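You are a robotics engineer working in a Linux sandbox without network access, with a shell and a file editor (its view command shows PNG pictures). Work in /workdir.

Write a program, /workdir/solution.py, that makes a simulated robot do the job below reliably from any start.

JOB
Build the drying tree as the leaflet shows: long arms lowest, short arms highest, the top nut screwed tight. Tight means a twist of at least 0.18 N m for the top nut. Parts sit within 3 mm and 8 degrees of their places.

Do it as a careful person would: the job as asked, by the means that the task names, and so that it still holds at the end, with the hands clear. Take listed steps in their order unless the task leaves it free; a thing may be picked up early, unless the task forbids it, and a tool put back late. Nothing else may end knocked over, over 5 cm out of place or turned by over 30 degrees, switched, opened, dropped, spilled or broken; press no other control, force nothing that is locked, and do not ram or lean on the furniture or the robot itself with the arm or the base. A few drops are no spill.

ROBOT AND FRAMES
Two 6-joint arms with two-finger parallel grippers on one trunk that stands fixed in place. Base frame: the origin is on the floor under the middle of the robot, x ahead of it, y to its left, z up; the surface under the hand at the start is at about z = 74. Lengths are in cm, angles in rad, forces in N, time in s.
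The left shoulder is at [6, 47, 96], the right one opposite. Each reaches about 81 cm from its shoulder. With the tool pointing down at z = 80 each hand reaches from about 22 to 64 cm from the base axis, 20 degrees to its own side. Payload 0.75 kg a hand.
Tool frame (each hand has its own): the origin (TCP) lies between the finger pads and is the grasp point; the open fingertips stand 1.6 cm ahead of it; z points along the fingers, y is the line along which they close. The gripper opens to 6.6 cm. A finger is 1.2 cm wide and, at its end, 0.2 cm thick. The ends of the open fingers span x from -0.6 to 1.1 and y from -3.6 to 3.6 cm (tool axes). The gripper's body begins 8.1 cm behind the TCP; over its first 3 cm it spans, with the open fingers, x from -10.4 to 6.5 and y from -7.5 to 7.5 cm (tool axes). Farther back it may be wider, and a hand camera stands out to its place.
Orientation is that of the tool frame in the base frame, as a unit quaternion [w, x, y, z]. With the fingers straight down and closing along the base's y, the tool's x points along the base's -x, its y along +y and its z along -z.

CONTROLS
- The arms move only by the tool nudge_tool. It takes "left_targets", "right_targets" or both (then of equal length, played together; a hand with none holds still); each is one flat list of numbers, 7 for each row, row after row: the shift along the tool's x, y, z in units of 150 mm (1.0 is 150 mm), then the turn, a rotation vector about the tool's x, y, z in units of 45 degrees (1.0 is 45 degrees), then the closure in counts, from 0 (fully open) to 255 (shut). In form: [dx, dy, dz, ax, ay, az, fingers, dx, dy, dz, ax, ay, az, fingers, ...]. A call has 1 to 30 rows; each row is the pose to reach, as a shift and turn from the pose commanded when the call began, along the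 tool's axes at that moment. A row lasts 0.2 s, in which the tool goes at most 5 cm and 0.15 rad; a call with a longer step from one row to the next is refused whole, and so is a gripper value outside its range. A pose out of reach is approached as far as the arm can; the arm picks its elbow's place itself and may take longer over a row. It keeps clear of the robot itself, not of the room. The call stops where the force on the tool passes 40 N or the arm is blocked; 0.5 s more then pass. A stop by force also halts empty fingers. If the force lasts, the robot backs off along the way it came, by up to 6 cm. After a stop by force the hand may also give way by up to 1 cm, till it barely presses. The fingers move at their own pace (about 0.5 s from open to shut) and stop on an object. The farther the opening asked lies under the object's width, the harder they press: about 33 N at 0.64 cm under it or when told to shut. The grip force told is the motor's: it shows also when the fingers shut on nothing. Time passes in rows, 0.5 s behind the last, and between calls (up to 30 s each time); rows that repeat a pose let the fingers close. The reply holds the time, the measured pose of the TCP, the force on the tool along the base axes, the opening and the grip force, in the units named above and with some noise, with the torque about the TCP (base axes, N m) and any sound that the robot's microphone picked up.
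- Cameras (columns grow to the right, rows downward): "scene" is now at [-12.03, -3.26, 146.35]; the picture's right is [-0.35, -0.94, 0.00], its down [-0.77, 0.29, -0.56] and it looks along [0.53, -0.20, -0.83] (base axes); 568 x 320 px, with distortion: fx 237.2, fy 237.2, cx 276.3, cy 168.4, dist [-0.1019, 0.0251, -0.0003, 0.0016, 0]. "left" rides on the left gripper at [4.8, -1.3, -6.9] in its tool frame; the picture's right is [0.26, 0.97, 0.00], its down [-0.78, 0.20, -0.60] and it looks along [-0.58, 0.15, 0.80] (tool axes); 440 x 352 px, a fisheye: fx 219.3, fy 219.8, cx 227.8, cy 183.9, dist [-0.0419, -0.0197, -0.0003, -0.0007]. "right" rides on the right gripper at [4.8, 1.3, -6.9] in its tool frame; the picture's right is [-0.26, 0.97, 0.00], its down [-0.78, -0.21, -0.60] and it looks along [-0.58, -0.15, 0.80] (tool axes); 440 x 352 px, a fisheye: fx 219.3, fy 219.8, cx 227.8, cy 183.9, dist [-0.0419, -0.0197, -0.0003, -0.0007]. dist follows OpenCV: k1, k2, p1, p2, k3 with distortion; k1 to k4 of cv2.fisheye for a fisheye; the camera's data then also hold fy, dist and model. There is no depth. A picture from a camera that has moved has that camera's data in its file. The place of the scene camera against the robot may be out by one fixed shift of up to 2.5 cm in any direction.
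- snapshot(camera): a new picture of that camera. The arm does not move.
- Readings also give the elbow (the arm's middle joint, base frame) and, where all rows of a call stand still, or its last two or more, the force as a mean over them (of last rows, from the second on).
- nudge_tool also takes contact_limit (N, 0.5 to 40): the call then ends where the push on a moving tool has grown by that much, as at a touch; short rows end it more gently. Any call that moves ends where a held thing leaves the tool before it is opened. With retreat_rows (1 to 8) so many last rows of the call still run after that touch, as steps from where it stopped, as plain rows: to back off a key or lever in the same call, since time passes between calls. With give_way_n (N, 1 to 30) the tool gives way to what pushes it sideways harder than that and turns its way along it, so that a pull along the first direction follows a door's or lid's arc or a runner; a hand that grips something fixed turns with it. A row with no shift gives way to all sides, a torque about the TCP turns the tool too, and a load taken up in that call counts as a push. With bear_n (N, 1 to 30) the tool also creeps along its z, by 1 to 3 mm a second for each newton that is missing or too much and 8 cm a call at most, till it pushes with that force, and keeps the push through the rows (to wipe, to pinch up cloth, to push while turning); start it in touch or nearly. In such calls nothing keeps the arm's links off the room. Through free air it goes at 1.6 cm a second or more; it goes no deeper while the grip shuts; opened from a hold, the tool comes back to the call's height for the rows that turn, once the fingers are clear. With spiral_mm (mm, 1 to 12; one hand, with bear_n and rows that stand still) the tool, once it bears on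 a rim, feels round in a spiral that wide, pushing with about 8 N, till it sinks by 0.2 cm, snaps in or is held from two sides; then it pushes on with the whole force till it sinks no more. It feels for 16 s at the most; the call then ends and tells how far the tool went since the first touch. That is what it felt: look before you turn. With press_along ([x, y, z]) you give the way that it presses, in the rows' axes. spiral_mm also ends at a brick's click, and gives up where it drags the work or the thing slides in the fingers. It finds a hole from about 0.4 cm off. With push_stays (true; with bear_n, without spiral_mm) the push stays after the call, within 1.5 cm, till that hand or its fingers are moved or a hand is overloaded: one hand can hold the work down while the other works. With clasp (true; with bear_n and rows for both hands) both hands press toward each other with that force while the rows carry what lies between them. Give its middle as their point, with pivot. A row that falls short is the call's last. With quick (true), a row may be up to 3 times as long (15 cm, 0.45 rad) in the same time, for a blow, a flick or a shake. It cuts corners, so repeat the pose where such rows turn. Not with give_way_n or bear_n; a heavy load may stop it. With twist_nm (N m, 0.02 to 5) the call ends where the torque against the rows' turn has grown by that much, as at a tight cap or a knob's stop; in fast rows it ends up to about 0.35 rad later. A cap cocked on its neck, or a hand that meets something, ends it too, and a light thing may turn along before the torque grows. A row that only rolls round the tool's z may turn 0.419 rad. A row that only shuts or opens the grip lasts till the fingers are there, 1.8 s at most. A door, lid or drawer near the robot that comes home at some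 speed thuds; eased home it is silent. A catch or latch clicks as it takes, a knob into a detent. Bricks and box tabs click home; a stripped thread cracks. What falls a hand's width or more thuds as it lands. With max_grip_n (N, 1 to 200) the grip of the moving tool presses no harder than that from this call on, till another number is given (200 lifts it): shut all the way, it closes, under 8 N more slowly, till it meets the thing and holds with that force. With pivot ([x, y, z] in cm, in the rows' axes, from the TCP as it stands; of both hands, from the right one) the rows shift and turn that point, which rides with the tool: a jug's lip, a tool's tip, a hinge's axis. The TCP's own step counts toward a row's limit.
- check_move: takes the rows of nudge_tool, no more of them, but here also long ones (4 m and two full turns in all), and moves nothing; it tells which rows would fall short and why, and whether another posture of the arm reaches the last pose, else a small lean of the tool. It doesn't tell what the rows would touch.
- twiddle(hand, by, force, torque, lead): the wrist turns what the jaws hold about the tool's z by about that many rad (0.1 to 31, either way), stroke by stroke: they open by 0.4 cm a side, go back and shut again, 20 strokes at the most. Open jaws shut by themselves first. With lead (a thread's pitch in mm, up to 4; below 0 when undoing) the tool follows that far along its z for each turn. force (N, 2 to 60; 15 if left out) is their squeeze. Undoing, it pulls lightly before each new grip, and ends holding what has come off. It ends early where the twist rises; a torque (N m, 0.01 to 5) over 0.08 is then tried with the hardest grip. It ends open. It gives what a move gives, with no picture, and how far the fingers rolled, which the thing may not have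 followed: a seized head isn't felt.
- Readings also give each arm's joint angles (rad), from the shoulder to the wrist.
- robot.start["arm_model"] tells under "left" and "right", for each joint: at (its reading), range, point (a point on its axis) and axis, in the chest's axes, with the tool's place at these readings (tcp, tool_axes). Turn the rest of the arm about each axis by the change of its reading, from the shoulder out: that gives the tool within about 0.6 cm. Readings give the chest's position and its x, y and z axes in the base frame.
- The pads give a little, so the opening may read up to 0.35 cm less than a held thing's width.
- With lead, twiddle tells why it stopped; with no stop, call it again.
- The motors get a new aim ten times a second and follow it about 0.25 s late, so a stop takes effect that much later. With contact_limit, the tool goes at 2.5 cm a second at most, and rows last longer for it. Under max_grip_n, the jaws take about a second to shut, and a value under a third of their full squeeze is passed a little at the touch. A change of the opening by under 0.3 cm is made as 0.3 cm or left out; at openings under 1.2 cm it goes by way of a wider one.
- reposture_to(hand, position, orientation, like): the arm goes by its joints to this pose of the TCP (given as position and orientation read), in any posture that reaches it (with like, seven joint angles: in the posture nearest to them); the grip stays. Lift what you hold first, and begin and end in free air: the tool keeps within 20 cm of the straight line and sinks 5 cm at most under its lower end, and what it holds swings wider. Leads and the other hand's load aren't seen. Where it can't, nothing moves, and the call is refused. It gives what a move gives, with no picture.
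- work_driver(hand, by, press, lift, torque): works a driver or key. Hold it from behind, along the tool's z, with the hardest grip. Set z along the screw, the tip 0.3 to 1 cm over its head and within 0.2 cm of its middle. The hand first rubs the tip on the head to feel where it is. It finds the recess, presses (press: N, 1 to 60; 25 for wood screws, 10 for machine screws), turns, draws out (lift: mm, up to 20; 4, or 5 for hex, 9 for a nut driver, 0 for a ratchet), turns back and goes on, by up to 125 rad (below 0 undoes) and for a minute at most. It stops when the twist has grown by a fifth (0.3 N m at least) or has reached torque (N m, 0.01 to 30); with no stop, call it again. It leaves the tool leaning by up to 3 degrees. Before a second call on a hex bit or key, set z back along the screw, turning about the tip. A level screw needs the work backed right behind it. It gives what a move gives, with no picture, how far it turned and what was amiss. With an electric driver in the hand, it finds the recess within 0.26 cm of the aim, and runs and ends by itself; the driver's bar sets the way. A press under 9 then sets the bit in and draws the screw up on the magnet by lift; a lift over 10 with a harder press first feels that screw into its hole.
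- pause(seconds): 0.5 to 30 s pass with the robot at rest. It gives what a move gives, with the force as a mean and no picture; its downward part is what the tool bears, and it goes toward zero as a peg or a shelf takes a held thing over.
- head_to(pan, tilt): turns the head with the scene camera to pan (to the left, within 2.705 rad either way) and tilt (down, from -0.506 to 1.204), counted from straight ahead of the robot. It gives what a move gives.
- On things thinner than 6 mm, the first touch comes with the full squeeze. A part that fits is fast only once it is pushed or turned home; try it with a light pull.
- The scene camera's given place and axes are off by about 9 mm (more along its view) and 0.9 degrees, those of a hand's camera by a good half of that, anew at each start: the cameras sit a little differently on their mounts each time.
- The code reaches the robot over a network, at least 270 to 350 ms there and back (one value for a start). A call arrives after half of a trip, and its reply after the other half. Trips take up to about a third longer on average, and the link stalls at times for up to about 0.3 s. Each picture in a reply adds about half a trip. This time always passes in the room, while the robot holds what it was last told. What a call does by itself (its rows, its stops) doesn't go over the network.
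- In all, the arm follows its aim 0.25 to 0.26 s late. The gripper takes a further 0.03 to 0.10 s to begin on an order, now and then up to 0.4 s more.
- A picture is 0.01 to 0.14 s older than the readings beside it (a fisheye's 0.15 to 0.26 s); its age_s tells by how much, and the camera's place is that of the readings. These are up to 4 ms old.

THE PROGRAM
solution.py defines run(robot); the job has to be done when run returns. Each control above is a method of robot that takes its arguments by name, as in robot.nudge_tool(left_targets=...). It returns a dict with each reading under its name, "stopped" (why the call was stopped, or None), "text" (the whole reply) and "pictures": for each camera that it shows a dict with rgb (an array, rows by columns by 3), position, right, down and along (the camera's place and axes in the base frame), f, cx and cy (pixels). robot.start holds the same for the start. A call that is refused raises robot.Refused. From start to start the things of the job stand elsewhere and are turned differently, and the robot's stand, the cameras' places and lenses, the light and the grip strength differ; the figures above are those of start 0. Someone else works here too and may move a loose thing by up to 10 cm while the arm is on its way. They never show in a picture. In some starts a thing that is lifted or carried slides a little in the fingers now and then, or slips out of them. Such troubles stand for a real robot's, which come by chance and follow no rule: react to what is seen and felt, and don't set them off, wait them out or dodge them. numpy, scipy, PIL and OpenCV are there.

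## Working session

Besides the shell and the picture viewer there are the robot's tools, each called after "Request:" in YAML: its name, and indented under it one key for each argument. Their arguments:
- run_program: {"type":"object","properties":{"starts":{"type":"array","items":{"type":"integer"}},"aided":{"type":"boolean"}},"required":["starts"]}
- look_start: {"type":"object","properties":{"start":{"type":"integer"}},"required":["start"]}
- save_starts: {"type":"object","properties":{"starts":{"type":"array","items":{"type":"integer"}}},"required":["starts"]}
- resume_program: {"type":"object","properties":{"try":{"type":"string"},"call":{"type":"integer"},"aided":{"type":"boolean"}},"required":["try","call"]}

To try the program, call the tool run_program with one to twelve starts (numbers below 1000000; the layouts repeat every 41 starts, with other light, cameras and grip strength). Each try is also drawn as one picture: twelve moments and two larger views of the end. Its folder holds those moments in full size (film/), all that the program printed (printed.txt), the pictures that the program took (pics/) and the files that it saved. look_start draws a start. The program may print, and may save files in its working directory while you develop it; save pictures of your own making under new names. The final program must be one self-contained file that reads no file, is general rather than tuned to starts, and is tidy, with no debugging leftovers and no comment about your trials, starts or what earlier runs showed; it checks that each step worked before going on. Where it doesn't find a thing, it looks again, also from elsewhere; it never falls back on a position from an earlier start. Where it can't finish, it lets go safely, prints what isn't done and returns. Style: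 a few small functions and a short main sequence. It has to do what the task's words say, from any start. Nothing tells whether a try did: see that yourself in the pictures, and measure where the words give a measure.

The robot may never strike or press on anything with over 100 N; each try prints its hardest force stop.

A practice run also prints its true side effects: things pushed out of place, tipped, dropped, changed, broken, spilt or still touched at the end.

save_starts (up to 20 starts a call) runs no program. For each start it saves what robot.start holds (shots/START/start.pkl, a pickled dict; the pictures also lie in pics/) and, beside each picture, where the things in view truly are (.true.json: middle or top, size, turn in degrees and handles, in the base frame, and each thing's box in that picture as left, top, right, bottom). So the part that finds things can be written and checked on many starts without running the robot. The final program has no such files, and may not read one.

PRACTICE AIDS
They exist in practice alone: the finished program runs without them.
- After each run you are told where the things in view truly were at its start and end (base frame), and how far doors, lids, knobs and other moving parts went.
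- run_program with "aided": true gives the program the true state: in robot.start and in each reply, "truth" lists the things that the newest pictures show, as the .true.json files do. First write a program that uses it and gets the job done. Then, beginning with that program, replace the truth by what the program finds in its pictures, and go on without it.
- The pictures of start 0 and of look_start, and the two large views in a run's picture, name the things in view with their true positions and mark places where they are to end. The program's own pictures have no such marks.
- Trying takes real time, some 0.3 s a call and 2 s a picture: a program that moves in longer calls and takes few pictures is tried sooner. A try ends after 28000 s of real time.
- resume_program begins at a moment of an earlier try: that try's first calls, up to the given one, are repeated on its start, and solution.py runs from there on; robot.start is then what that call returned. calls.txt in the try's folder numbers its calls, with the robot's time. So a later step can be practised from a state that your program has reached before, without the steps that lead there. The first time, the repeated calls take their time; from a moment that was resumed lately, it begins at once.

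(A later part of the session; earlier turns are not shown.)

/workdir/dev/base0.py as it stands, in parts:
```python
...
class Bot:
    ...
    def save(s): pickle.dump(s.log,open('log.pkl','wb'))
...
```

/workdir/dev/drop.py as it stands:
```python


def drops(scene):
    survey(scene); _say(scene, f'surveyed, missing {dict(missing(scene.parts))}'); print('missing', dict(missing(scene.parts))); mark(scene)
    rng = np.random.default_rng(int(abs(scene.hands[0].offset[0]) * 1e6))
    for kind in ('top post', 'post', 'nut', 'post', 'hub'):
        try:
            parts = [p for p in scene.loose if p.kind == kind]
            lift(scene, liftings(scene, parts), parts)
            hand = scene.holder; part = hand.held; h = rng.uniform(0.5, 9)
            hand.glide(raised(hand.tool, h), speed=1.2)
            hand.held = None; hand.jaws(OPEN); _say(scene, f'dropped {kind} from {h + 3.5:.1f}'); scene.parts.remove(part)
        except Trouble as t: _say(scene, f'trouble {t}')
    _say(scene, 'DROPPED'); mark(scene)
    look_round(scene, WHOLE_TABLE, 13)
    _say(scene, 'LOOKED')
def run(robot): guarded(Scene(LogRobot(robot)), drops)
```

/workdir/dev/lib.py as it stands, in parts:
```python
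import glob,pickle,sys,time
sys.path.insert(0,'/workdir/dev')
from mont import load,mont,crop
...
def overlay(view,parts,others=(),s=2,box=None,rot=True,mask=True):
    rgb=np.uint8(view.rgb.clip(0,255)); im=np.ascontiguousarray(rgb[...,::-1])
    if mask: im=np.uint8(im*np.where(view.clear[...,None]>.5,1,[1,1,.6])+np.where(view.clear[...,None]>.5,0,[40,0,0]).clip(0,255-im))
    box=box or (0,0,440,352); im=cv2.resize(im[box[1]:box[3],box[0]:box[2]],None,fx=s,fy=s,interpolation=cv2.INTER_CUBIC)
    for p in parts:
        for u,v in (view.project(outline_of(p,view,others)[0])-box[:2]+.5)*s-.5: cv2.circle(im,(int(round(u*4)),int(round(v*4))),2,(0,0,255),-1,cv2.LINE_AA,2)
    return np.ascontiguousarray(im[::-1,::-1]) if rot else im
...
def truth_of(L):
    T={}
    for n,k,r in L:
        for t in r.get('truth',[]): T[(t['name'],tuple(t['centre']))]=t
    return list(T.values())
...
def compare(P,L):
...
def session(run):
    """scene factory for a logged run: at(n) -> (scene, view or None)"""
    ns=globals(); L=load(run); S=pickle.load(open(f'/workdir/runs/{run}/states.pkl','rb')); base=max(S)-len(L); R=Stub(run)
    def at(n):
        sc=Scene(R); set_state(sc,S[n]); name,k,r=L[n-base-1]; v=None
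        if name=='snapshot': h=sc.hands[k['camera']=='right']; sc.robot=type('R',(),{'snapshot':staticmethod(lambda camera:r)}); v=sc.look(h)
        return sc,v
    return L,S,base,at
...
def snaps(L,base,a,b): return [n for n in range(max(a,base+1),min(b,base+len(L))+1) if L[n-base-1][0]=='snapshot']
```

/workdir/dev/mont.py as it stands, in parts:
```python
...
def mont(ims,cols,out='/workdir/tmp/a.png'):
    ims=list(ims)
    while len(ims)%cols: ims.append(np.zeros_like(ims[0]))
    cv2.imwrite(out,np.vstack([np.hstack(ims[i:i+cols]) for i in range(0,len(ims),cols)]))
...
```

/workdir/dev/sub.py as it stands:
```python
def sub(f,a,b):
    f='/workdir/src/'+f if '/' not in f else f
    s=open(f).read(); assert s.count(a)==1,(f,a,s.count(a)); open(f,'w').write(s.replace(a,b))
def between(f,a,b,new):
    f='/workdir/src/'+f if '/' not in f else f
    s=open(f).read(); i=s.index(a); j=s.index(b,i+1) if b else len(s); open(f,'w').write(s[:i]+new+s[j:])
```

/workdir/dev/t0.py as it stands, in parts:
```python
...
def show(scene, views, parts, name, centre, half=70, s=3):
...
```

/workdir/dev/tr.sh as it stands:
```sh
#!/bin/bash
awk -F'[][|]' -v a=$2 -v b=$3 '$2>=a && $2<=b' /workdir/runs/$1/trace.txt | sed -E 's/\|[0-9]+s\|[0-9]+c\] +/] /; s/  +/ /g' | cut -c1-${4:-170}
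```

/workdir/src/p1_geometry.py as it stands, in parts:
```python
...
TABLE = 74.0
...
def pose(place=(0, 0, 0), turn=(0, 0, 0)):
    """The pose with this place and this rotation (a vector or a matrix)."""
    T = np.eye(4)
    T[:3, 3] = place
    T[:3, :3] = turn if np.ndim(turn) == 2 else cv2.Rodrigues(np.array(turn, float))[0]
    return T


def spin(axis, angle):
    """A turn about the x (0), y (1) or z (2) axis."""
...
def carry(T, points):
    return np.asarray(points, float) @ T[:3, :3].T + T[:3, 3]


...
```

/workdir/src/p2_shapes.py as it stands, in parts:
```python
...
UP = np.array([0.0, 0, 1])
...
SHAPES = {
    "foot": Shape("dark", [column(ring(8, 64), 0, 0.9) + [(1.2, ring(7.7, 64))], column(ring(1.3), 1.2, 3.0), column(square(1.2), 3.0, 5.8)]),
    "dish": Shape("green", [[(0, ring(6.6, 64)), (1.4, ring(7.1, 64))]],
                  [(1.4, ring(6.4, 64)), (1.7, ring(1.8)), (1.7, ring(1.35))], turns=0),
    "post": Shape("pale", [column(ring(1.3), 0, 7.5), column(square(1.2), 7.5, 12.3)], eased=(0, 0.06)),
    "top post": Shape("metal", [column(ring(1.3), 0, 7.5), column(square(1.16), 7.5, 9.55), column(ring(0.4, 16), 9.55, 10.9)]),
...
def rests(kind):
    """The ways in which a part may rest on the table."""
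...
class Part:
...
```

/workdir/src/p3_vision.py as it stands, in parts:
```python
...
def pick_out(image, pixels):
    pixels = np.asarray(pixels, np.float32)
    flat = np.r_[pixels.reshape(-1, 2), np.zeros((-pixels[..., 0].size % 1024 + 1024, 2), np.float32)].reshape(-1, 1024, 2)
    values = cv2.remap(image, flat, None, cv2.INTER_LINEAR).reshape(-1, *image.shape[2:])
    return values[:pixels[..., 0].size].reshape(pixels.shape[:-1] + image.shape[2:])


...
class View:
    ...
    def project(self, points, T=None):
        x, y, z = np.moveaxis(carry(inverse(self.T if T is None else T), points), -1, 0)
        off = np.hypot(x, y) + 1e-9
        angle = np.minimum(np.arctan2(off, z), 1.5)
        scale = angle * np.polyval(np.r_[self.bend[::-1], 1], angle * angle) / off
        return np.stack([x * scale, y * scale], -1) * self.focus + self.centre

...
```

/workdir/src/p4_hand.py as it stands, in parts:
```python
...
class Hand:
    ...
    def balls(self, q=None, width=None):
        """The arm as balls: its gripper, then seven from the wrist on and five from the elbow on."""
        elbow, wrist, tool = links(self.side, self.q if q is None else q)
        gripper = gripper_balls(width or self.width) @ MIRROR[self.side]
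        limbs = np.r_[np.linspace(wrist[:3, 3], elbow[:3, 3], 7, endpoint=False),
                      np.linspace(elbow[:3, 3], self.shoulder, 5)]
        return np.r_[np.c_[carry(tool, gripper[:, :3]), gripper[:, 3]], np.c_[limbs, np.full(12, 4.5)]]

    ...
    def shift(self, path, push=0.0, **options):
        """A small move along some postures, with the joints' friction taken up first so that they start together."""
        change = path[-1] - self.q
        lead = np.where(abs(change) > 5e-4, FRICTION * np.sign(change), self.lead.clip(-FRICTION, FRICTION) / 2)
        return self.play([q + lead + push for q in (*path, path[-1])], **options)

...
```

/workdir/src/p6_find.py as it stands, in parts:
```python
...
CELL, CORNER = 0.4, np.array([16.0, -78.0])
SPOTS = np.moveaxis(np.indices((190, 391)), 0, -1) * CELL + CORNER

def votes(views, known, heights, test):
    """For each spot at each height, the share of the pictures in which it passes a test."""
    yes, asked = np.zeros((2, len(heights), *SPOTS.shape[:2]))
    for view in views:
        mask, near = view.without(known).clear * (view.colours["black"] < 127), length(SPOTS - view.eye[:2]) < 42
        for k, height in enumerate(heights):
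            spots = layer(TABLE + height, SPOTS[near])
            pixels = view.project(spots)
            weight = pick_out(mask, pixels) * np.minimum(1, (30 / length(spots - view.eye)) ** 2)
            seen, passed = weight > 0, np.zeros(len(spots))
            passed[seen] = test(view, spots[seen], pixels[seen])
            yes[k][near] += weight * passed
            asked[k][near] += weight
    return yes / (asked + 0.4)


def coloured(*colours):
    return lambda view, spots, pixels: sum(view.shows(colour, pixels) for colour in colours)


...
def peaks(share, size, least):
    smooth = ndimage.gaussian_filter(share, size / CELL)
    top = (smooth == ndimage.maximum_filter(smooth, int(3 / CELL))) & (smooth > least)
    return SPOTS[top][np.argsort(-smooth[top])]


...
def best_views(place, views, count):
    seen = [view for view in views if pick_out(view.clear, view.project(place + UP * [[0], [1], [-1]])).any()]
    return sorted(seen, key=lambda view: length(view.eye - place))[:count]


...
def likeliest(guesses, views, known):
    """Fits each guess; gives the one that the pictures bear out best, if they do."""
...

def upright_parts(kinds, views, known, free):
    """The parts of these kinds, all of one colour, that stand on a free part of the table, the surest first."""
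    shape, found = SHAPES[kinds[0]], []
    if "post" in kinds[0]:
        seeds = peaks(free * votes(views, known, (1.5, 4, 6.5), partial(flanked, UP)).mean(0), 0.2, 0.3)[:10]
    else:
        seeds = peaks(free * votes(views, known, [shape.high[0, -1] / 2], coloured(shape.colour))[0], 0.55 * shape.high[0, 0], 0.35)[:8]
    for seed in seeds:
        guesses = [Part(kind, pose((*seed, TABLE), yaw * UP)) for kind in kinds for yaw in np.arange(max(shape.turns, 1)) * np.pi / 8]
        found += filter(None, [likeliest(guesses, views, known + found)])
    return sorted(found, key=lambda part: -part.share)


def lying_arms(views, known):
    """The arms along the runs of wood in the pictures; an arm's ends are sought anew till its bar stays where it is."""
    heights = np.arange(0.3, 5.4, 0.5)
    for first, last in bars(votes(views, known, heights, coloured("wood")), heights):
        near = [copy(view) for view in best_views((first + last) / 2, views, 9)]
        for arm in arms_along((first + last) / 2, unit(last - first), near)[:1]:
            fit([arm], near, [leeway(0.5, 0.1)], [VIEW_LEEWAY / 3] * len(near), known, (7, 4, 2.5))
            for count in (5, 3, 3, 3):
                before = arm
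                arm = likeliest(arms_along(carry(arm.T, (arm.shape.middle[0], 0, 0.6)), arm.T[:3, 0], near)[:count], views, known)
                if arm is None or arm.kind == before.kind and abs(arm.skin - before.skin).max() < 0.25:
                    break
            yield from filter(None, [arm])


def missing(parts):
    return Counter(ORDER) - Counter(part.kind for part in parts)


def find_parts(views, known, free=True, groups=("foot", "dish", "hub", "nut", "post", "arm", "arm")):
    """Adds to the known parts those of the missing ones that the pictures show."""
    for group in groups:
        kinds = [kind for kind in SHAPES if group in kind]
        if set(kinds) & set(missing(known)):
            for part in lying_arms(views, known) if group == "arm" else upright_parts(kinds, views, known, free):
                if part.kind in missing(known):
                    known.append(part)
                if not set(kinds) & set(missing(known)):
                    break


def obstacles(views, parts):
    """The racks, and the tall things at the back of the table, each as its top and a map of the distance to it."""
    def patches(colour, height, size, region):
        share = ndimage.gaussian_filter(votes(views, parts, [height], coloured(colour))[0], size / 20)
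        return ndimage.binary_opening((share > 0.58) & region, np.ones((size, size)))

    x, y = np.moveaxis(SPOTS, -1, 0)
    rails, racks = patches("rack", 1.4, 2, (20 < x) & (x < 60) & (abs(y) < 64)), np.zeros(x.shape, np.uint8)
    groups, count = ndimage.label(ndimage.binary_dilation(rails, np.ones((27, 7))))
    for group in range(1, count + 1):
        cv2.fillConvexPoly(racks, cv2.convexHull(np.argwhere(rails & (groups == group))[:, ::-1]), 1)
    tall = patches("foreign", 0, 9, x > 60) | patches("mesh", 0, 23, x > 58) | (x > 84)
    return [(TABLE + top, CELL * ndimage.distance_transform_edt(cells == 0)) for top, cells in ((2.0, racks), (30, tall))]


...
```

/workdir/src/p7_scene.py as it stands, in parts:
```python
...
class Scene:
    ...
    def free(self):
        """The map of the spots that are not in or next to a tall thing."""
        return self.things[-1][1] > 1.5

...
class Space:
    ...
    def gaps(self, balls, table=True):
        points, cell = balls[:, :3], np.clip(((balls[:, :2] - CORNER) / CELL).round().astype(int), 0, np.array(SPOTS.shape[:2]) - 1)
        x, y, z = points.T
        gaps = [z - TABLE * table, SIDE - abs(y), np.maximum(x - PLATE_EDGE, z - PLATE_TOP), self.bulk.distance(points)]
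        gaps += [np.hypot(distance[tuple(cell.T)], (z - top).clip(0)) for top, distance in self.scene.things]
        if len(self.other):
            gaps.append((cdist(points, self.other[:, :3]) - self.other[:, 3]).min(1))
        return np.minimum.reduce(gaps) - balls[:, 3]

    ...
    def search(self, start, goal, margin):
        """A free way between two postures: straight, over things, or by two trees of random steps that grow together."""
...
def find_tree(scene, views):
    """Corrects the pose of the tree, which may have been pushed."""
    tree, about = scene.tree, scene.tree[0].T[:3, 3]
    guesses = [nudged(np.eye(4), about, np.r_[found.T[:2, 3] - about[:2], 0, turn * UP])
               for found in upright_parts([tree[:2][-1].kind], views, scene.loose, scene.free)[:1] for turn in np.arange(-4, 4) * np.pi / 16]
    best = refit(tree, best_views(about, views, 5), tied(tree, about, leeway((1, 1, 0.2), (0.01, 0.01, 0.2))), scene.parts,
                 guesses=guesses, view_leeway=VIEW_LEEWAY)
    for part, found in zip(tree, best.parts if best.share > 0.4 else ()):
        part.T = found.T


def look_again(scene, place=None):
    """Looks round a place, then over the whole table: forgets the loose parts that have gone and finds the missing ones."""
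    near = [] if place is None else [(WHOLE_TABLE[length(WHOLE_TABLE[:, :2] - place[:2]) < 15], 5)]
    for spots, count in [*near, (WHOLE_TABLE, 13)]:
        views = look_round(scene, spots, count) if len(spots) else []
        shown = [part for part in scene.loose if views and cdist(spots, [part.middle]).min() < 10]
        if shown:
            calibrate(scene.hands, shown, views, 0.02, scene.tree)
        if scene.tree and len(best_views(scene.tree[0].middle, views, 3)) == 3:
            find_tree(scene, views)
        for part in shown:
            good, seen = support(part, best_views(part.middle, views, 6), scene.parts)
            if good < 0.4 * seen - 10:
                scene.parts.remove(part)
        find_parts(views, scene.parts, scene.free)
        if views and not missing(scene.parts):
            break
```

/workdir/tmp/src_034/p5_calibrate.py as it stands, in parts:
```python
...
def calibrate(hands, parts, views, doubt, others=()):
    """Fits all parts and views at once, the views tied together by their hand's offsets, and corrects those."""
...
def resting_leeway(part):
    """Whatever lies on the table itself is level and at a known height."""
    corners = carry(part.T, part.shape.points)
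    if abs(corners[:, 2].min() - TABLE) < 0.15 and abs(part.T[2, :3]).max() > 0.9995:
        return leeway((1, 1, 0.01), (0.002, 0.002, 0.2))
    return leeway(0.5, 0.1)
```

Request:
run_program:
  starts: [19,20,22,23,24,25]
  aided: true

```text
start 19: the program ran to its end; ended at 539 s after 241 calls; force stops 0; side effects: none; picture: runs/036_start19/film.png
truly, at the start (base frame, cm): drying tree foot middle [50.3, -12.5, 76.9], turned 65.0 degrees; drip dish middle [51.8, 17.0, 74.8], turned -179.0 degrees; post middle [52.9, -30.4, 80.1], turned -75.0 degrees; hub middle [32.5, -3.9, 75.0], turned 83.0 degrees; long arm middle [32.9, 4.1, 76.5], turned 0.0 degrees; long arm middle [28.9, -35.3, 76.5], turned 0.0 degrees; long arm middle [32.9, 7.7, 76.5], turned 0.0 degrees; long arm middle [28.9, -38.9, 76.5], turned 0.0 degrees; post middle [54.0, -38.1, 80.1], turned -120.0 degrees; hub middle [45.0, -33.3, 75.0], turned -10.0 degrees; medium arm middle [31.4, 11.3, 76.5], turned 0.0 degrees; medium arm middle [27.4, -42.5, 76.5], turned 0.0 degrees; medium arm middle [31.4, 14.9, 76.5], turned 0.0 degrees; medium arm middle [31.2, -27.9, 74.6], turned 5.0 degrees; threaded top post middle [59.2, -43.5, 79.5], turned -85.0 degrees; hub middle [58.1, -56.8, 75.0], turned 174.0 degrees
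truly, at the end (base frame, cm): drying tree foot middle [50.3, -12.5, 76.9], turned 65.0 degrees; drip dish middle [51.8, 17.0, 74.8], turned -179.0 degrees; post middle [63.9, -31.7, 75.3], turned -158.0 degrees; hub middle [32.4, -4.0, 75.0], turned 83.0 degrees; long arm middle [32.9, 4.1, 76.5], turned 0.0 degrees; long arm middle [28.9, -35.3, 76.5], turned 0.0 degrees; long arm middle [32.9, 7.7, 76.5], turned 0.0 degrees; long arm middle [28.9, -39.1, 76.5], turned -1.0 degrees; post middle [43.7, -50.7, 75.3], turned 93.0 degrees; hub middle [45.0, -33.3, 75.0], turned -10.0 degrees; medium arm middle [31.4, 11.3, 76.5], turned 0.0 degrees; medium arm middle [27.4, -42.5, 76.5], turned 0.0 degrees; medium arm middle [31.4, 14.9, 76.5], turned 0.0 degrees; medium arm middle [31.2, -27.9, 74.6], turned 5.0 degrees; threaded top post middle [59.6, -44.5, 79.5], turned -80.0 degrees; hub middle [58.1, -56.8, 75.0], turned 174.0 degrees
missing {}
[241] end; real 607 s, cpu 96 s, 296 MB

start 20: the program ran to its end; ended at 541 s after 244 calls; force stops 0; side effects: none; picture: runs/036_start20/film.png
truly, at the start (base frame, cm): drying tree foot middle [50.4, -7.7, 76.9], turned -109.0 degrees; drip dish middle [56.4, 13.0, 74.8], turned -109.0 degrees; post middle [54.3, -24.9, 80.1], turned -111.0 degrees; hub middle [33.9, -11.8, 75.0], turned -79.0 degrees; long arm middle [28.1, -1.6, 74.6], turned -17.0 degrees; long arm middle [36.9, -28.0, 76.5], turned 3.0 degrees; long arm middle [36.5, 20.6, 76.5], turned 0.0 degrees; long arm middle [37.0, -31.6, 76.5], turned 3.0 degrees; post middle [60.7, -32.4, 80.1], turned -120.0 degrees; hub middle [74.0, -43.5, 75.0], turned 81.0 degrees; medium arm middle [35.0, 24.2, 76.5], turned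 0.0 degrees; medium arm middle [58.1, -53.2, 74.6], turned -20.0 degrees; medium arm middle [35.0, 27.8, 76.5], turned 0.0 degrees; medium arm middle [35.9, -38.9, 76.5], turned 3.0 degrees; threaded top post middle [51.3, -39.6, 79.5], turned -53.0 degrees; hub middle [41.4, -58.0, 75.0], turned -52.0 degrees
truly, at the end (base frame, cm): drying tree foot middle [50.4, -7.7, 76.9], turned -109.0 degrees; drip dish middle [56.4, 13.0, 74.8], turned -109.0 degrees; post middle [44.8, -25.4, 75.3], turned -94.0 degrees; hub middle [34.4, -11.0, 75.0], turned -79.0 degrees; long arm middle [28.1, -1.6, 74.6], turned -17.0 degrees; long arm middle [36.9, -28.0, 76.5], turned 3.0 degrees; long arm middle [36.5, 20.6, 76.5], turned 0.0 degrees; long arm middle [37.0, -31.6, 76.5], turned 3.0 degrees; post middle [48.8, -35.4, 75.3], turned -76.0 degrees; hub middle [74.0, -43.5, 75.0], turned 81.0 degrees; medium arm middle [35.0, 24.2, 76.5], turned 0.0 degrees; medium arm middle [58.1, -53.2, 74.6], turned -20.0 degrees; medium arm middle [35.0, 27.8, 76.5], turned 0.0 degrees; medium arm middle [35.9, -38.9, 76.5], turned 3.0 degrees; threaded top post middle [51.7, -39.7, 79.5], turned -58.0 degrees; hub middle [41.4, -58.0, 75.0], turned -52.0 degrees
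missing {}
[244] end; real 583 s, cpu 80 s, 296 MB

start 22: the program ran to its end; ended at 524 s after 243 calls; force stops 0; side effects: none; picture: runs/036_start22/film.png
truly, at the start (base frame, cm): drying tree foot middle [36.6, 4.6, 76.9], turned 70.0 degrees; drip dish middle [66.0, 26.9, 74.8], turned 86.0 degrees; post middle [48.5, -9.1, 80.1], turned -71.0 degrees; hub middle [60.0, -5.2, 75.0], turned -141.0 degrees; long arm middle [37.3, 23.8, 76.5], turned 8.0 degrees; long arm middle [39.3, -16.5, 74.6], turned 2.0 degrees; long arm middle [36.8, 27.3, 76.5], turned 8.0 degrees; long arm middle [33.9, -28.6, 76.5], turned 1.0 degrees; post middle [61.3, -15.6, 80.1], turned -70.0 degrees; hub middle [56.3, -42.7, 75.0], turned -15.0 degrees; medium arm middle [34.8, 30.7, 76.5], turned 8.0 degrees; medium arm middle [32.5, -32.2, 76.5], turned 1.0 degrees; medium arm middle [34.3, 34.2, 76.5], turned 8.0 degrees; medium arm middle [32.5, -35.8, 76.5], turned 1.0 degrees; threaded top post middle [46.1, -35.0, 79.5], turned -71.0 degrees; hub middle [49.4, -25.5, 75.0], turned -9.0 degrees
truly, at the end (base frame, cm): drying tree foot middle [36.6, 4.6, 76.9], turned 70.0 degrees; drip dish middle [66.0, 26.9, 74.8], turned 86.0 degrees; post middle [51.8, -2.2, 75.3], turned 143.0 degrees; hub middle [60.0, -5.0, 75.0], turned -139.0 degrees; long arm middle [37.3, 23.8, 76.5], turned 8.0 degrees; long arm middle [39.2, -16.5, 74.6], turned 1.0 degrees; long arm middle [36.8, 27.3, 76.5], turned 8.0 degrees; long arm middle [33.3, -28.7, 76.5], turned -2.0 degrees; post middle [55.1, -9.4, 75.3], turned 89.0 degrees; hub middle [56.3, -42.7, 75.0], turned -15.0 degrees; medium arm middle [34.8, 30.7, 76.5], turned 8.0 degrees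; medium arm middle [32.5, -32.2, 76.5], turned 1.0 degrees; medium arm middle [34.3, 34.2, 76.5], turned 8.0 degrees; medium arm middle [32.5, -35.8, 76.5], turned 1.0 degrees; threaded top post middle [45.8, -35.0, 79.5], turned -71.0 degrees; hub middle [44.8, -28.9, 76.9], turned -69.0 degrees
missing {}
[243] end; real 567 s, cpu 79 s, 295 MB

start 23: the program ran to its end; ended at 559 s after 246 calls; force stops 0; side effects: none; picture: runs/036_start23/film.png
truly, at the start (base frame, cm): drying tree foot middle [36.4, -9.3, 76.9], turned 120.0 degrees; drip dish middle [58.1, 1.9, 74.8], turned 173.0 degrees; post middle [63.3, -29.6, 80.1], turned -96.0 degrees; hub middle [49.7, -30.7, 75.0], turned 84.0 degrees; long arm middle [35.7, 6.2, 76.5], turned -4.0 degrees; long arm middle [33.1, -41.3, 76.5], turned 12.0 degrees; long arm middle [52.3, 21.5, 74.6], turned 98.0 degrees; long arm middle [33.9, -44.8, 76.5], turned 12.0 degrees; post middle [66.1, -38.1, 80.1], turned -91.0 degrees; hub middle [60.5, -22.4, 75.0], turned -44.0 degrees; medium arm middle [34.7, 13.5, 76.5], turned -4.0 degrees; medium arm middle [33.1, -48.6, 76.5], turned 12.0 degrees; medium arm middle [35.0, 17.1, 76.5], turned -4.0 degrees; medium arm middle [33.9, -52.1, 76.5], turned 12.0 degrees; threaded top post middle [59.2, -51.7, 79.5], turned -73.0 degrees; hub middle [49.0, -51.8, 75.0], turned -84.0 degrees
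truly, at the end (base frame, cm): drying tree foot middle [36.4, -9.3, 76.9], turned 120.0 degrees; drip dish middle [58.1, 1.9, 74.8], turned 173.0 degrees; post middle [55.8, -32.6, 75.3], turned 113.0 degrees; hub middle [48.3, -29.7, 75.0], turned 22.0 degrees; long arm middle [35.7, 6.2, 76.5], turned -4.0 degrees; long arm middle [33.1, -41.3, 76.5], turned 12.0 degrees; long arm middle [52.3, 21.5, 74.6], turned 98.0 degrees; long arm middle [33.9, -44.8, 76.5], turned 12.0 degrees; post middle [76.0, -40.7, 75.3], turned -104.0 degrees; hub middle [60.5, -22.4, 75.0], turned -44.0 degrees; medium arm middle [34.7, 13.5, 76.5], turned -4.0 degrees; medium arm middle [33.1, -48.6, 76.5], turned 12.0 degrees; medium arm middle [35.0, 17.1, 76.5], turned -4.0 degrees; medium arm middle [33.9, -52.1, 76.5], turned 12.0 degrees; threaded top post middle [59.2, -51.7, 79.5], turned -73.0 degrees; hub middle [49.0, -51.8, 75.0], turned -84.0 degrees
missing {}
[246] end; real 603 s, cpu 92 s, 297 MB

start 24: the program ran to its end; ended at 515 s after 235 calls; force stops 0; side effects: none; picture: runs/036_start24/film.png
truly, at the start (base frame, cm): drying tree foot middle [49.9, 0.7, 76.9], turned -79.0 degrees; drip dish middle [56.3, 20.0, 74.8], turned -90.0 degrees; post middle [58.2, -17.0, 80.1], turned -129.0 degrees; hub middle [49.6, -16.3, 75.0], turned -103.0 degrees; long arm middle [36.5, 17.0, 76.5], turned 0.0 degrees; long arm middle [30.7, -19.8, 74.6], turned 4.0 degrees; long arm middle [28.6, 2.7, 74.6], turned -88.0 degrees; long arm middle [36.5, -30.6, 76.5], turned 0.0 degrees; post middle [63.8, -17.4, 80.1], turned -116.0 degrees; hub middle [52.1, -27.5, 75.0], turned -73.0 degrees; medium arm middle [35.0, 24.2, 76.5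], turned 0.0 degrees; medium arm middle [35.0, -34.2, 76.5], turned 0.0 degrees; medium arm middle [35.0, 27.8, 76.5], turned 0.0 degrees; medium arm middle [31.3, -55.1, 74.6], turned -14.0 degrees; threaded top post middle [72.9, -25.3, 79.5], turned -66.0 degrees; hub middle [63.2, -44.8, 75.0], turned 60.0 degrees
truly, at the end (base frame, cm): drying tree foot middle [49.9, 0.7, 76.9], turned -79.0 degrees; drip dish middle [56.3, 20.0, 74.8], turned -90.0 degrees; post middle [55.1, -9.5, 75.6], turned -151.0 degrees; hub middle [49.6, -16.3, 75.0], turned -103.0 degrees; long arm middle [36.5, 17.0, 76.5], turned 0.0 degrees; long arm middle [30.7, -19.8, 74.6], turned 4.0 degrees; long arm middle [28.6, 2.7, 74.6], turned -88.0 degrees; long arm middle [36.5, -30.6, 76.5], turned 0.0 degrees; post middle [75.8, -20.3, 75.3], turned 70.0 degrees; hub middle [52.1, -27.6, 75.0], turned -89.0 degrees; medium arm middle [35.0, 24.2, 76.5], turned 0.0 degrees; medium arm middle [35.0, -34.2, 76.5], turned 0.0 degrees; medium arm middle [35.0, 27.8, 76.5], turned 0.0 degrees; medium arm middle [31.3, -55.1, 74.6], turned -14.0 degrees; threaded top post middle [72.7, -25.3, 79.5], turned -66.0 degrees; hub middle [63.2, -44.8, 75.0], turned 60.0 degrees
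missing {}
[235] end; real 548 s, cpu 71 s, 296 MB

start 25: the program ran to its end; ended at 524 s after 237 calls; force stops 0; side effects: none; picture: runs/036_start25/film.png
truly, at the start (base frame, cm): drying tree foot middle [41.6, -12.2, 76.9], turned -108.0 degrees; drip dish middle [60.7, 7.1, 74.8], turned 91.0 degrees; post middle [54.8, -18.5, 80.1], turned -103.0 degrees; hub middle [65.6, -16.9, 75.0], turned -12.0 degrees; long arm middle [59.3, 26.9, 74.6], turned 121.0 degrees; long arm middle [41.5, -27.0, 76.5], turned 0.0 degrees; long arm middle [40.7, 18.7, 76.5], turned -9.0 degrees; long arm middle [41.5, -30.6, 76.5], turned 0.0 degrees; post middle [63.4, -28.3, 80.1], turned -101.0 degrees; hub middle [58.8, -36.8, 75.0], turned 178.0 degrees; medium arm middle [39.8, 22.5, 76.5], turned -9.0 degrees; medium arm middle [40.0, -34.2, 76.5], turned 0.0 degrees; medium arm middle [40.4, 26.0, 76.5], turned -9.0 degrees; medium arm middle [40.0, -37.8, 76.5], turned 0.0 degrees; threaded top post middle [55.5, -25.9, 79.5], turned -103.0 degrees; hub middle [70.9, -44.5, 75.0], turned 59.0 degrees
truly, at the end (base frame, cm): drying tree foot middle [41.6, -12.2, 76.9], turned -108.0 degrees; drip dish middle [60.7, 7.1, 74.8], turned 91.0 degrees; post middle [64.6, -11.7, 75.3], turned -58.0 degrees; hub middle [65.7, -17.0, 75.0], turned -12.0 degrees; long arm middle [59.3, 26.9, 74.6], turned 121.0 degrees; long arm middle [41.5, -27.0, 76.5], turned 0.0 degrees; long arm middle [40.7, 18.7, 76.5], turned -9.0 degrees; long arm middle [41.5, -30.6, 76.5], turned 0.0 degrees; post middle [55.1, -33.0, 75.3], turned -60.0 degrees; hub middle [57.5, -38.0, 75.0], turned -177.0 degrees; medium arm middle [39.8, 22.5,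 76.5], turned -9.0 degrees; medium arm middle [40.0, -34.2, 76.5], turned 0.0 degrees; medium arm middle [40.4, 26.0, 76.5], turned -9.0 degrees; medium arm middle [40.0, -37.8, 76.5], turned 0.0 degrees; threaded top post middle [55.3, -25.9, 79.5], turned -103.0 degrees; hub middle [70.9, -44.5, 75.0], turned 59.0 degrees
missing {}
[237] end; real 600 s, cpu 91 s, 296 MB
```

```bash
cd /workdir; for s in 19 20 22 23 24 25; do echo "== $s"; grep -h "dropped\|trouble\|DROPPED\|LOOKED\|taken" runs/036_start$s/trace.txt | sed -E 's/\|[0-9]+s\|[0-9]+c\] +/] /' | tr '\n' ';' | cut -c1-900; echo; done; python3 - <<'E'
from PIL import Image
import glob
im=Image.new('RGB',(1440,600))
for k,s in enumerate((19,20,22,23,24,25)):
    f=sorted(glob.glob(f'/workdir/runs/036_start{s}/film/11_*'))[0]
    im.paste(Image.open(f).resize((480,300)),(480*(k%3),300*(k//3)))
im.save('/workdir/tmp/a.png')
E
```

```text
== 19
[108] taken pad off [-0.   -0.1  -0.04] turn [-0.   0.2 -0. ] w 1.11;[111] dropped top post from 10.0;[127] taken pad off [-0.15  0.   -0.08] turn [ 0.  -0.5  0. ] w 1.08;[130] dropped post from 11.1;[143] taken pad off [ 0.04  0.   -0.04] turn [0. 0. 0.] w 3.21;[146] dropped nut from 5.7;[160] taken pad off [-0.  -0.1  0. ] turn [-0.  -0.3 -0. ] w 1.08;[163] dropped post from 12.3;[176] taken pad off [ 0.02 -0.02  0.05] turn [ 0.  -0.1 -0. ] w 5.79;[179] dropped hub from 12.3;[179] DROPPED;[241] LOOKED;

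== 20
[104] taken pad off [ 0.2  0.  -0.1] turn [ 0.  -0.2  0. ] w 1.11;[107] dropped top post from 11.7;[121] taken pad off [ 0.    0.08 -0.12] turn [ 0. -0. -0.] w 1.08;[124] dropped post from 8.5;[146] taken pad off [ 0.09  0.09 -0.1 ] turn [-0.  -1.6 -0. ] w 3.21;[149] dropped nut from 5.2;[164] taken pad off [-0.34  0.   -0.15] turn [ 0.  -1.2  0. ] w 1.08;[167] dropped post from 7.9;[180] taken pad off [0.02 0.   0.04] turn [ 0. -0.  0.] w 5.79;[183] dropped hub from 5.3;[183] DROPPED;[244] LOOKED;

== 22
[103] taken pad off [-0.12  0.   -0.14] turn [ 0. -1.  0.] w 1.1;[106] dropped top post from 6.4;[123] taken pad off [ 0.    0.01 -0.04] turn [-0.   0.3 -0. ] w 1.08;[126] dropped post from 5.4;[143] taken pad off [-0.17  0.   -0.16] turn [0.  0.5 0. ] w 3.22;[146] dropped nut from 5.0;[161] taken pad off [ 0.08 -0.08  0.15] turn [ 0.   0.9 -0. ] w 2.46;[164] dropped post from 9.7;[178] taken pad off [-0.   -0.01 -0.05] turn [ 0.  -0.1 -0. ] w 5.84;[181] dropped hub from 10.7;[181] DROPPED;[243] LOOKED;

== 23
[99] trouble the top post is not where it was seen;[115] taken pad off [ 0.13 -0.   -0.11] turn [ 0.  -0.7 -0. ] w 1.08;[118] dropped post from 11.6;[139] taken pad off [ 0.11 -0.05  0.17] turn [0. 0. 0.] w 3.24;[142] dropped nut from 5.1;[162] taken pad off [ 0.22 -0.    0.04] turn [ 0.  -0.9 -0. ] w 1.08;[165] dropped post from 7.1;[179] taken pad off [-0.   -0.    0.07] turn [ 0.  -0.1  0. ] w 5.78;[182] dropped hub from 7.9;[182] DROPPED;[246] LOOKED;

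== 24
[104] taken pad off [ 0.13 -0.13 -0.04] turn [ 0.   1.8 -0. ] w 2.46;[107] dropped top post from 6.5;[123] taken pad off [-0.02 -0.01 -0.15] turn [ 0.   0.5 -0. ] w 2.44;[126] dropped post from 10.3;[138] taken pad off [ 0.01  0.01 -0.08] turn [0.  0.7 0. ] w 3.23;[141] dropped nut from 7.6;[156] taken pad off [0.07 0.   0.08] turn [0.  0.6 0. ] w 1.1;[159] dropped post from 12.4;[172] taken pad off [ 0.    0.04 -0.01] turn [ 0.  -0.6  0. ] w 5.83;[175] dropped hub from 7.6;[175] DROPPED;[235] LOOKED;

== 25
[103] taken pad off [-0.13  0.   -0.1 ] turn [ 0. -1.  0.] w 1.09;[106] dropped top post from 5.4;[121] taken pad off [ 0.12  0.   -0.15] turn [0.  0.1 0. ] w 1.09;[124] dropped post from 12.5;[138] taken pad off [0.13 0.   0.02] turn [0.  0.2 0. ] w 3.22;[141] dropped nut from 7.6;[156] taken pad off [-0.03  0.   -0.13] turn [ 0.  -0.3  0. ] w 1.09;[159] dropped post from 9.0;[174] taken pad off [ 0.04 -0.04 -0.17] turn [ 0.   0.2 -0. ] w 5.8;[177] dropped hub from 5.5;[177] DROPPED;[237] LOOKED;
```

View /workdir/tmp/a.png

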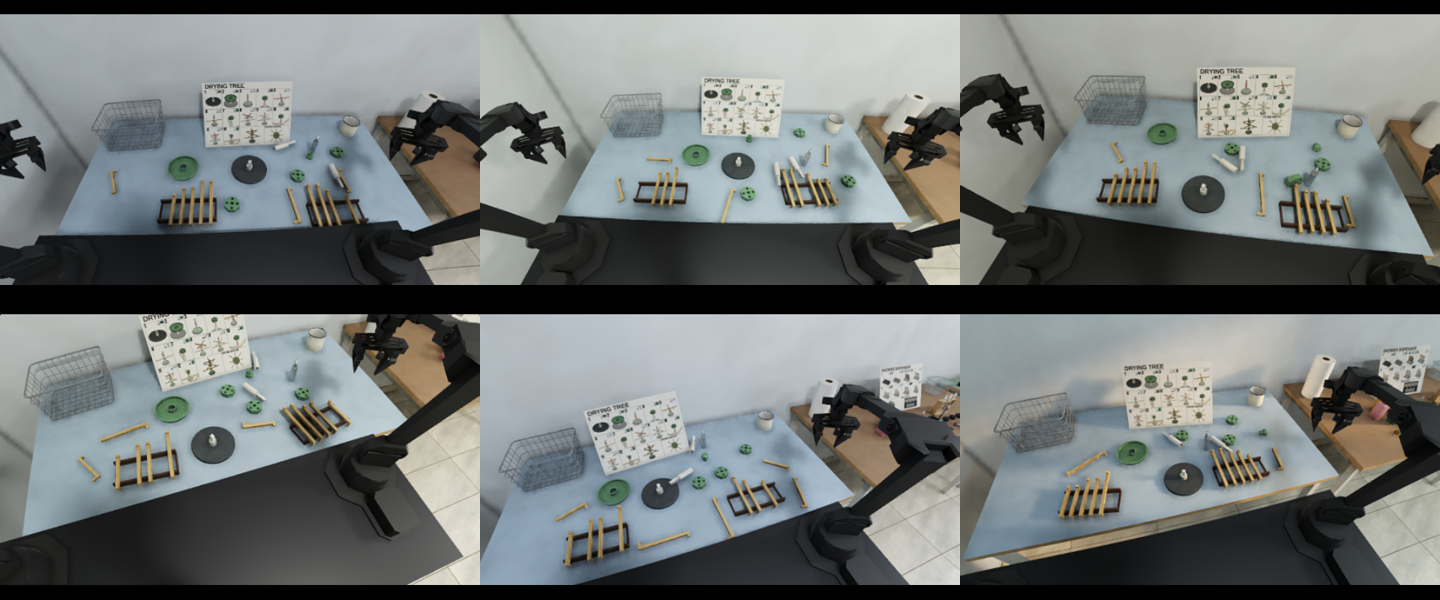

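```bash
cd /workdir && cat > tmp/e.py <<'E'
import sys; sys.path.insert(0,'/workdir/dev')
from sub import *
between('p6_find.py','def upright_parts','def lying_arms','''def blobs(shape, views, known, free):
    """The spots on a free part of the table at which the pictures show a shape's colour."""
    return peaks(free * votes(views, known, [shape.high[0, -1] / 2], coloured(shape.colour))[0], 0.55 * shape.high[0, 0], 0.35)[:8]


def upright(kinds, views, known, free):
    """For each spot at which a part of these kinds, all of one colour, may stand: some guesses."""
    shape = SHAPES[kinds[0]]
    if "post" in kinds[0]:
        seeds = peaks(free * votes(views, known, (1.5, 4, 6.5), partial(flanked, UP)).mean(0), 0.2, 0.3)[:10]
    else:
        seeds = blobs(shape, views, known, free)
    for seed in seeds:
        yield [Part(kind, pose((*seed, TABLE), yaw * UP)) for kind in kinds for yaw in np.arange(max(shape.turns, 1)) * np.pi / 8]


def toppled(kinds, views, known, free):
    """For each spot at which a part of these kinds, all of one colour, may have come to lie: some guesses."""
    yaws = np.arange(12) * np.pi / 12
    if "post" in kinds[0]:
        ways = [spin(2, yaw)[:3, 0] for yaw in yaws]
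        shares = [votes(views, known, [1.3], partial(flanked, way))[0] for way in ways]
        shares = np.mean([[ndimage.shift(share, far * way[:2] / CELL, order=1) for far in range(-3, 4)]
                          for share, way in zip(shares, ways)], axis=1)
        seeds = [(seed, yaws[shares[(..., *cell_of(seed))].argmax()] + np.array([0, np.pi]))
                 for seed in peaks(free * shares.max(0), 0.2, 0.3)[:10]]
    else:
        seeds = [(seed, 2 * yaws) for seed in blobs(SHAPES[kinds[0]], views, known, free)]
    for seed, its_yaws in seeds:
        lying = [(kind, pose((slide - carry(rest, SHAPES[kind].inner[0])[0], 0, 0)) @ rest @ spin(2, roll))
                 for kind in kinds for rest in rests(kind)[1:] for slide in (-1, 0, 1) for roll in (0, np.pi / 4)[:1 + SHAPES[kind].turns]]
        yield [Part(kind, pose((*seed, 0), yaw * UP) @ T) for kind, T in lying for yaw in its_yaws]


def round_parts(guesses, views, known):
    """The parts that the pictures bear out, one at the most from each list of guesses, the surest first."""
    found = []
    for some in guesses:
        found += filter(None, [likeliest(some, views, known + found)])
    return sorted(found, key=lambda part: -part.share)


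''')
between('p6_find.py','def find_parts','def obstacles','''def find_parts(views, known, free=True, groups=("foot", "dish", "hub", "nut", "post", "arm", "arm"), guess=upright):
    """Adds to the known parts those of the missing ones that the pictures show."""
    for group in groups:
        kinds = [kind for kind in SHAPES if group in kind]
        if set(kinds) & set(missing(known)):
            for part in lying_arms(views, known) if group == "arm" else round_parts(guess(kinds, views, known, free), views, known):
                if part.kind in missing(known):
                    known.append(part)
                if not set(kinds) & set(missing(known)):
                    break


''')
sub('p6_find.py','''def votes(''','''def cell_of(points):
    """The indices of the spots that are nearest to some points."""
    return tuple(np.clip(((points[..., :2] - CORNER) / CELL).round().astype(int), 0, np.array(SPOTS.shape[:2]) - 1).T)


def votes(''')
sub('p7_scene.py','''        points, cell = balls[:, :3], np.clip(((balls[:, :2] - CORNER) / CELL).round().astype(int), 0, np.array(SPOTS.shape[:2]) - 1)
''','''        points, cell = balls[:, :3], cell_of(balls)
''')
sub('p7_scene.py','distance[tuple(cell.T)]','distance[cell]')
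sub('p7_scene.py','''for found in upright_parts([tree[:2][-1].kind], views, scene.loose, scene.free)[:1] for turn in np.arange(-4, 4) * np.pi / 16]''',
'''for found in round_parts(upright([tree[:2][-1].kind], views, scene.loose, scene.free), views, scene.loose)[:1]
               for turn in np.arange(-4, 4) * np.pi / 16]''')
sub('p7_scene.py','''        find_parts(views, scene.parts, scene.free)
        if views and''','''        find_parts(views, scene.parts, scene.free)
        find_parts(views, scene.parts, scene.free, ("hub", "nut", "post"), toppled)
        if views and''')
sub('p5_calibrate.py','''    corners = carry(part.T, part.shape.points)
    if abs(corners[:, 2].min() - TABLE) < 0.15 and abs(part.T[2, :3]).max() > 0.9995:''','''    corners, upward = carry(part.T, part.shape.points), part.T[2, :3] if "arm" in part.kind else part.T[2, 2]
    if abs(corners[:, 2].min() - TABLE) < 0.15 and abs(upward).max() > 0.9995:''')
E
python3 tmp/e.py; cat > dev/fall.py <<'E'
exec(open('/workdir/dev/lib.py').read())
import re
def after_drop(run):
    L,S,base,at=session(run); n0=int(re.search(r'\[(\d+)\|.*DROPPED',open(f'/workdir/runs/{run}/trace.txt').read()).group(1))
    sc,_=at(n0); views=[]
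    for n in snaps(L,base,n0,9999):
        s,v=at(n); v.hand=sc.hands[v.hand.side=='right']; views.append(v)
    calibrate(sc.hands,sc.parts,views,0.02)
    return L[n0:],sc,views
def zoom(p,views,k=0,r=50,s=2):
    v=[v for v in best_views(p.middle,views,9) if pick_out(v.clear,v.project(p.skin)).mean()>.9][k]; u,w=v.project(p.middle); u=int(np.clip(u,r,440-r)); w=int(np.clip(w,r,352-r))
    return overlay(v,[p],s=s,box=(u-r,w-r,u+r,w+r),mask=False)
if __name__=='__main__':
  ims=[]
  for s in sys.argv[1:]:
    L,sc,views=after_drop(f'036_start{s}'); k=len(sc.parts); t=time.process_time()
    find_parts(views,sc.parts,sc.free); k2=len(sc.parts); t1=time.process_time()
    find_parts(views,sc.parts,sc.free,("hub","nut","post"),toppled)
    print(s,f'{t1-t:.0f}+{time.process_time()-t1:.0f}s',dict(missing(sc.parts)),[x for x in compare(sc.parts,L) if 'tilt 90/90' not in x])
    for i,p in enumerate(sc.parts[k:],k): print('   ',p.kind,'U' if i<k2 else 'T',p.middle,'up',p.T[2,2].round(2),'share',p.share.round(2)); ims.append(zoom(p,views))
    del L,views
  mont(ims,5)
E
export OMP_NUM_THREADS=1; python3 dev/fall.py 23 24 25 > tmp/f2 2>&1 & python3 dev/fall.py 19 20 22; wait; cat tmp/f2
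```

```text
19 10+23s {} ['BAD post [63.9, -31.7, 75.3] d=[ 0.12 -0.51  0.03] tilt 93/90 yaw -37', 'BAD top post [59.6, -44.5, 79.5] d=[-35.11   7.22  -4.43] tilt 86/0 yaw 33']
    hub U [32.25 -3.89 75.02] up 1.0 share 0.68
    nut U [ 55.95 -42.18  75.83] up 1.0 share 0.52
    post T [ 43.58 -50.77  75.38] up 0.0 share 0.81
    post T [ 64.02 -32.21  75.33] up -0.05 share 0.62
    top post T [ 24.49 -37.28  75.07] up 0.07 share 0.48
20 11+24s {} []
    hub U [ 34.25 -11.04  75.02] up 1.0 share 0.74
    nut U [ 67.4  -14.65  75.84] up 1.0 share 0.55
    top post U [ 51.46 -39.83  79.45] up 1.0 share 0.68
    post U [75.88 34.05 80.15] up 1.0 share 0.47
    post T [ 48.57 -35.51  75.31] up 0.0 share 0.75
22 10+38s {} []
    top post U [ 46.44 -34.62  79.44] up 1.0 share 0.76
    hub T [ 45.35 -28.54  76.9 ] up -0.0 share 0.62
    nut T [ 66.51 -41.41  75.48] up 0.24 share 0.78
    post T [55.4  -8.77 75.29] up -0.0 share 0.87
    post T [52.55 -0.98 75.33] up 0.0 share 0.61
23 10+24s {} []
    hub U [ 48.45 -29.92  74.99] up 1.0 share 0.85
    nut U [ 67.18 -34.89  75.85] up 1.0 share 0.52
    post T [ 55.93 -32.91  75.3 ] up -0.0 share 0.76
    post T [ 76.08 -40.95  75.39] up 0.0 share 0.71
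24 11+23s {} ['BAD post [55.1, -9.5, 75.6] d=[-0.63 -0.08 -0.04] tilt 87/87 yaw -44', 'BAD post [75.8, -20.3, 75.3] d=[-21.33  10.72   0.26] tilt 87/90 yaw 5']
    hub U [ 51.37 -27.77  74.99] up 1.0 share 0.88
    nut U [ 62.84 -23.36  75.84] up 1.0 share 0.92
    top post U [ 72.11 -25.39  79.43] up 1.0 share 0.81
    post T [54.47 -9.58 75.56] up 0.05 share 0.85
    post T [ 20.46 -38.46  74.96] up -0.03 share 0.45
25 10+29s {} ['BAD top post [55.3, -25.9, 79.5] d=[23.47 61.46 -0.05] tilt 0/0 yaw -9']
    hub U [ 57.   -38.32  75.01] up 1.0 share 0.82
    post U [76.12 36.72 80.15] up 1.0 share 0.55
    top post U [78.77 35.56 79.45] up 1.0 share 0.53
    nut T [ 57.39 -56.03  75.62] up 0.24 share 0.82
    post T [ 64.14 -12.04  75.27] up -0.0 share 0.81
```

```bash
cd /workdir && cat > tmp/x.py <<'E'
exec(open('/workdir/dev/fall.py').read().split("if __name__")[0])
ims=[]
for s in sys.argv[1:]:
    L,sc,views=after_drop(f'036_start{s}'); kinds=['post','top post']
    print(s,[(t['name'],t['centre'],t['tilt']) for t in truth_of(L) if 'post' in t['name']])
    for kinds in (['post','top post'],['nut']):
      for guess in (upright,toppled):
        for some in guess(kinds,views,sc.parts,sc.free):
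            seed=some[0].T[:2,3].round(0); r=likeliest(some,views,sc.parts); b=r or max(some,key=lambda g:g.share)
            if b.share>.4: print('  ',guess.__name__,b.kind,b.middle,b.share.round(2),bool(r))
            if b.share>.5: ims.append(zoom(b,views,r=40))
    for t in truth_of(L):
        if 'top post' in t['name']: ims.append(zoom(Part('top post',pose([*t['centre'][:2],74])),views,r=40))
    print('free at basket',sc.free[cell_of(np.array([[76,35],[76,40],[76,45],[76,50],[72,45]]))])
mont(ims,8)
E
python3 tmp/x.py 19 20 25
```

```text
19 [('post', [63.9, -31.7, 75.3], 90), ('post', [43.7, -50.7, 75.3], 90), ('threaded top post', [59.6, -44.5, 79.5], 0)]
   toppled post [ 43.58 -50.77  75.38] 0.81 True
   toppled post [ 64.02 -32.21  75.33] 0.62 True
   toppled top post [ 24.49 -37.28  75.07] 0.48 True
   upright nut [ 55.95 -42.18  75.83] 0.52 True
   toppled nut [ 56.   -42.2   75.85] 0.65 True
   toppled nut [33.64 -4.22 75.53] 0.41 False
free at basket [False False False  True False]
20 [('post', [44.8, -25.4, 75.3], 90), ('post', [48.8, -35.4, 75.3], 90), ('threaded top post', [51.7, -39.7, 79.5], 0)]
   upright top post [ 51.46 -39.83  79.45] 0.68 True
   upright post [75.88 34.05 80.15] 0.47 True
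   upright post [77.96 33.61 80.16] 0.44 False
   upright post [74.19 34.47 80.15] 0.41 False
   toppled post [ 44.57 -25.46  75.3 ] 0.74 True
   toppled post [ 48.57 -35.52  75.31] 0.72 True
   toppled post [70.31 -6.09 75.24] 0.41 False
   toppled top post [80.81 30.1  76.48] 0.4 False
   upright nut [ 67.4  -14.65  75.84] 0.55 True
   toppled nut [ 34.85 -10.37  75.53] 0.48 True
   toppled nut [ 67.6  -14.61  75.84] 0.71 True
free at basket [ True False False False False]
25 [('post', [64.6, -11.7, 75.3], 90), ('post', [55.1, -33.0, 75.3], 90), ('threaded top post', [55.3, -25.9, 79.5], 0)]
   upright post [76.12 36.72 80.15] 0.55 True
   upright post [78.97 35.55 80.14] 0.51 True
   upright top post [ 80.11 -62.39  79.46] 0.55 True
   toppled post [ 54.59 -33.37  75.33] 0.78 True
   toppled post [ 64.14 -12.04  75.27] 0.81 True
   toppled post [ 71.82 -15.79  74.31] 0.5 True
   toppled post [76.25 -3.21 75.05] 0.68 True
   toppled post [72.67 -3.34 75.65] 0.44 False
   toppled post [75.59 40.36 74.96] 0.61 True
   upright nut [ 55.49 -38.26  75.84] 0.45 False
   upright nut [ 57.19 -56.58  75.84] 0.43 False
   toppled nut [ 55.63 -38.66  75.04] 0.54 True
   toppled nut [ 57.39 -56.03  75.62] 0.82 True
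free at basket [ True  True  True  True  True]
```

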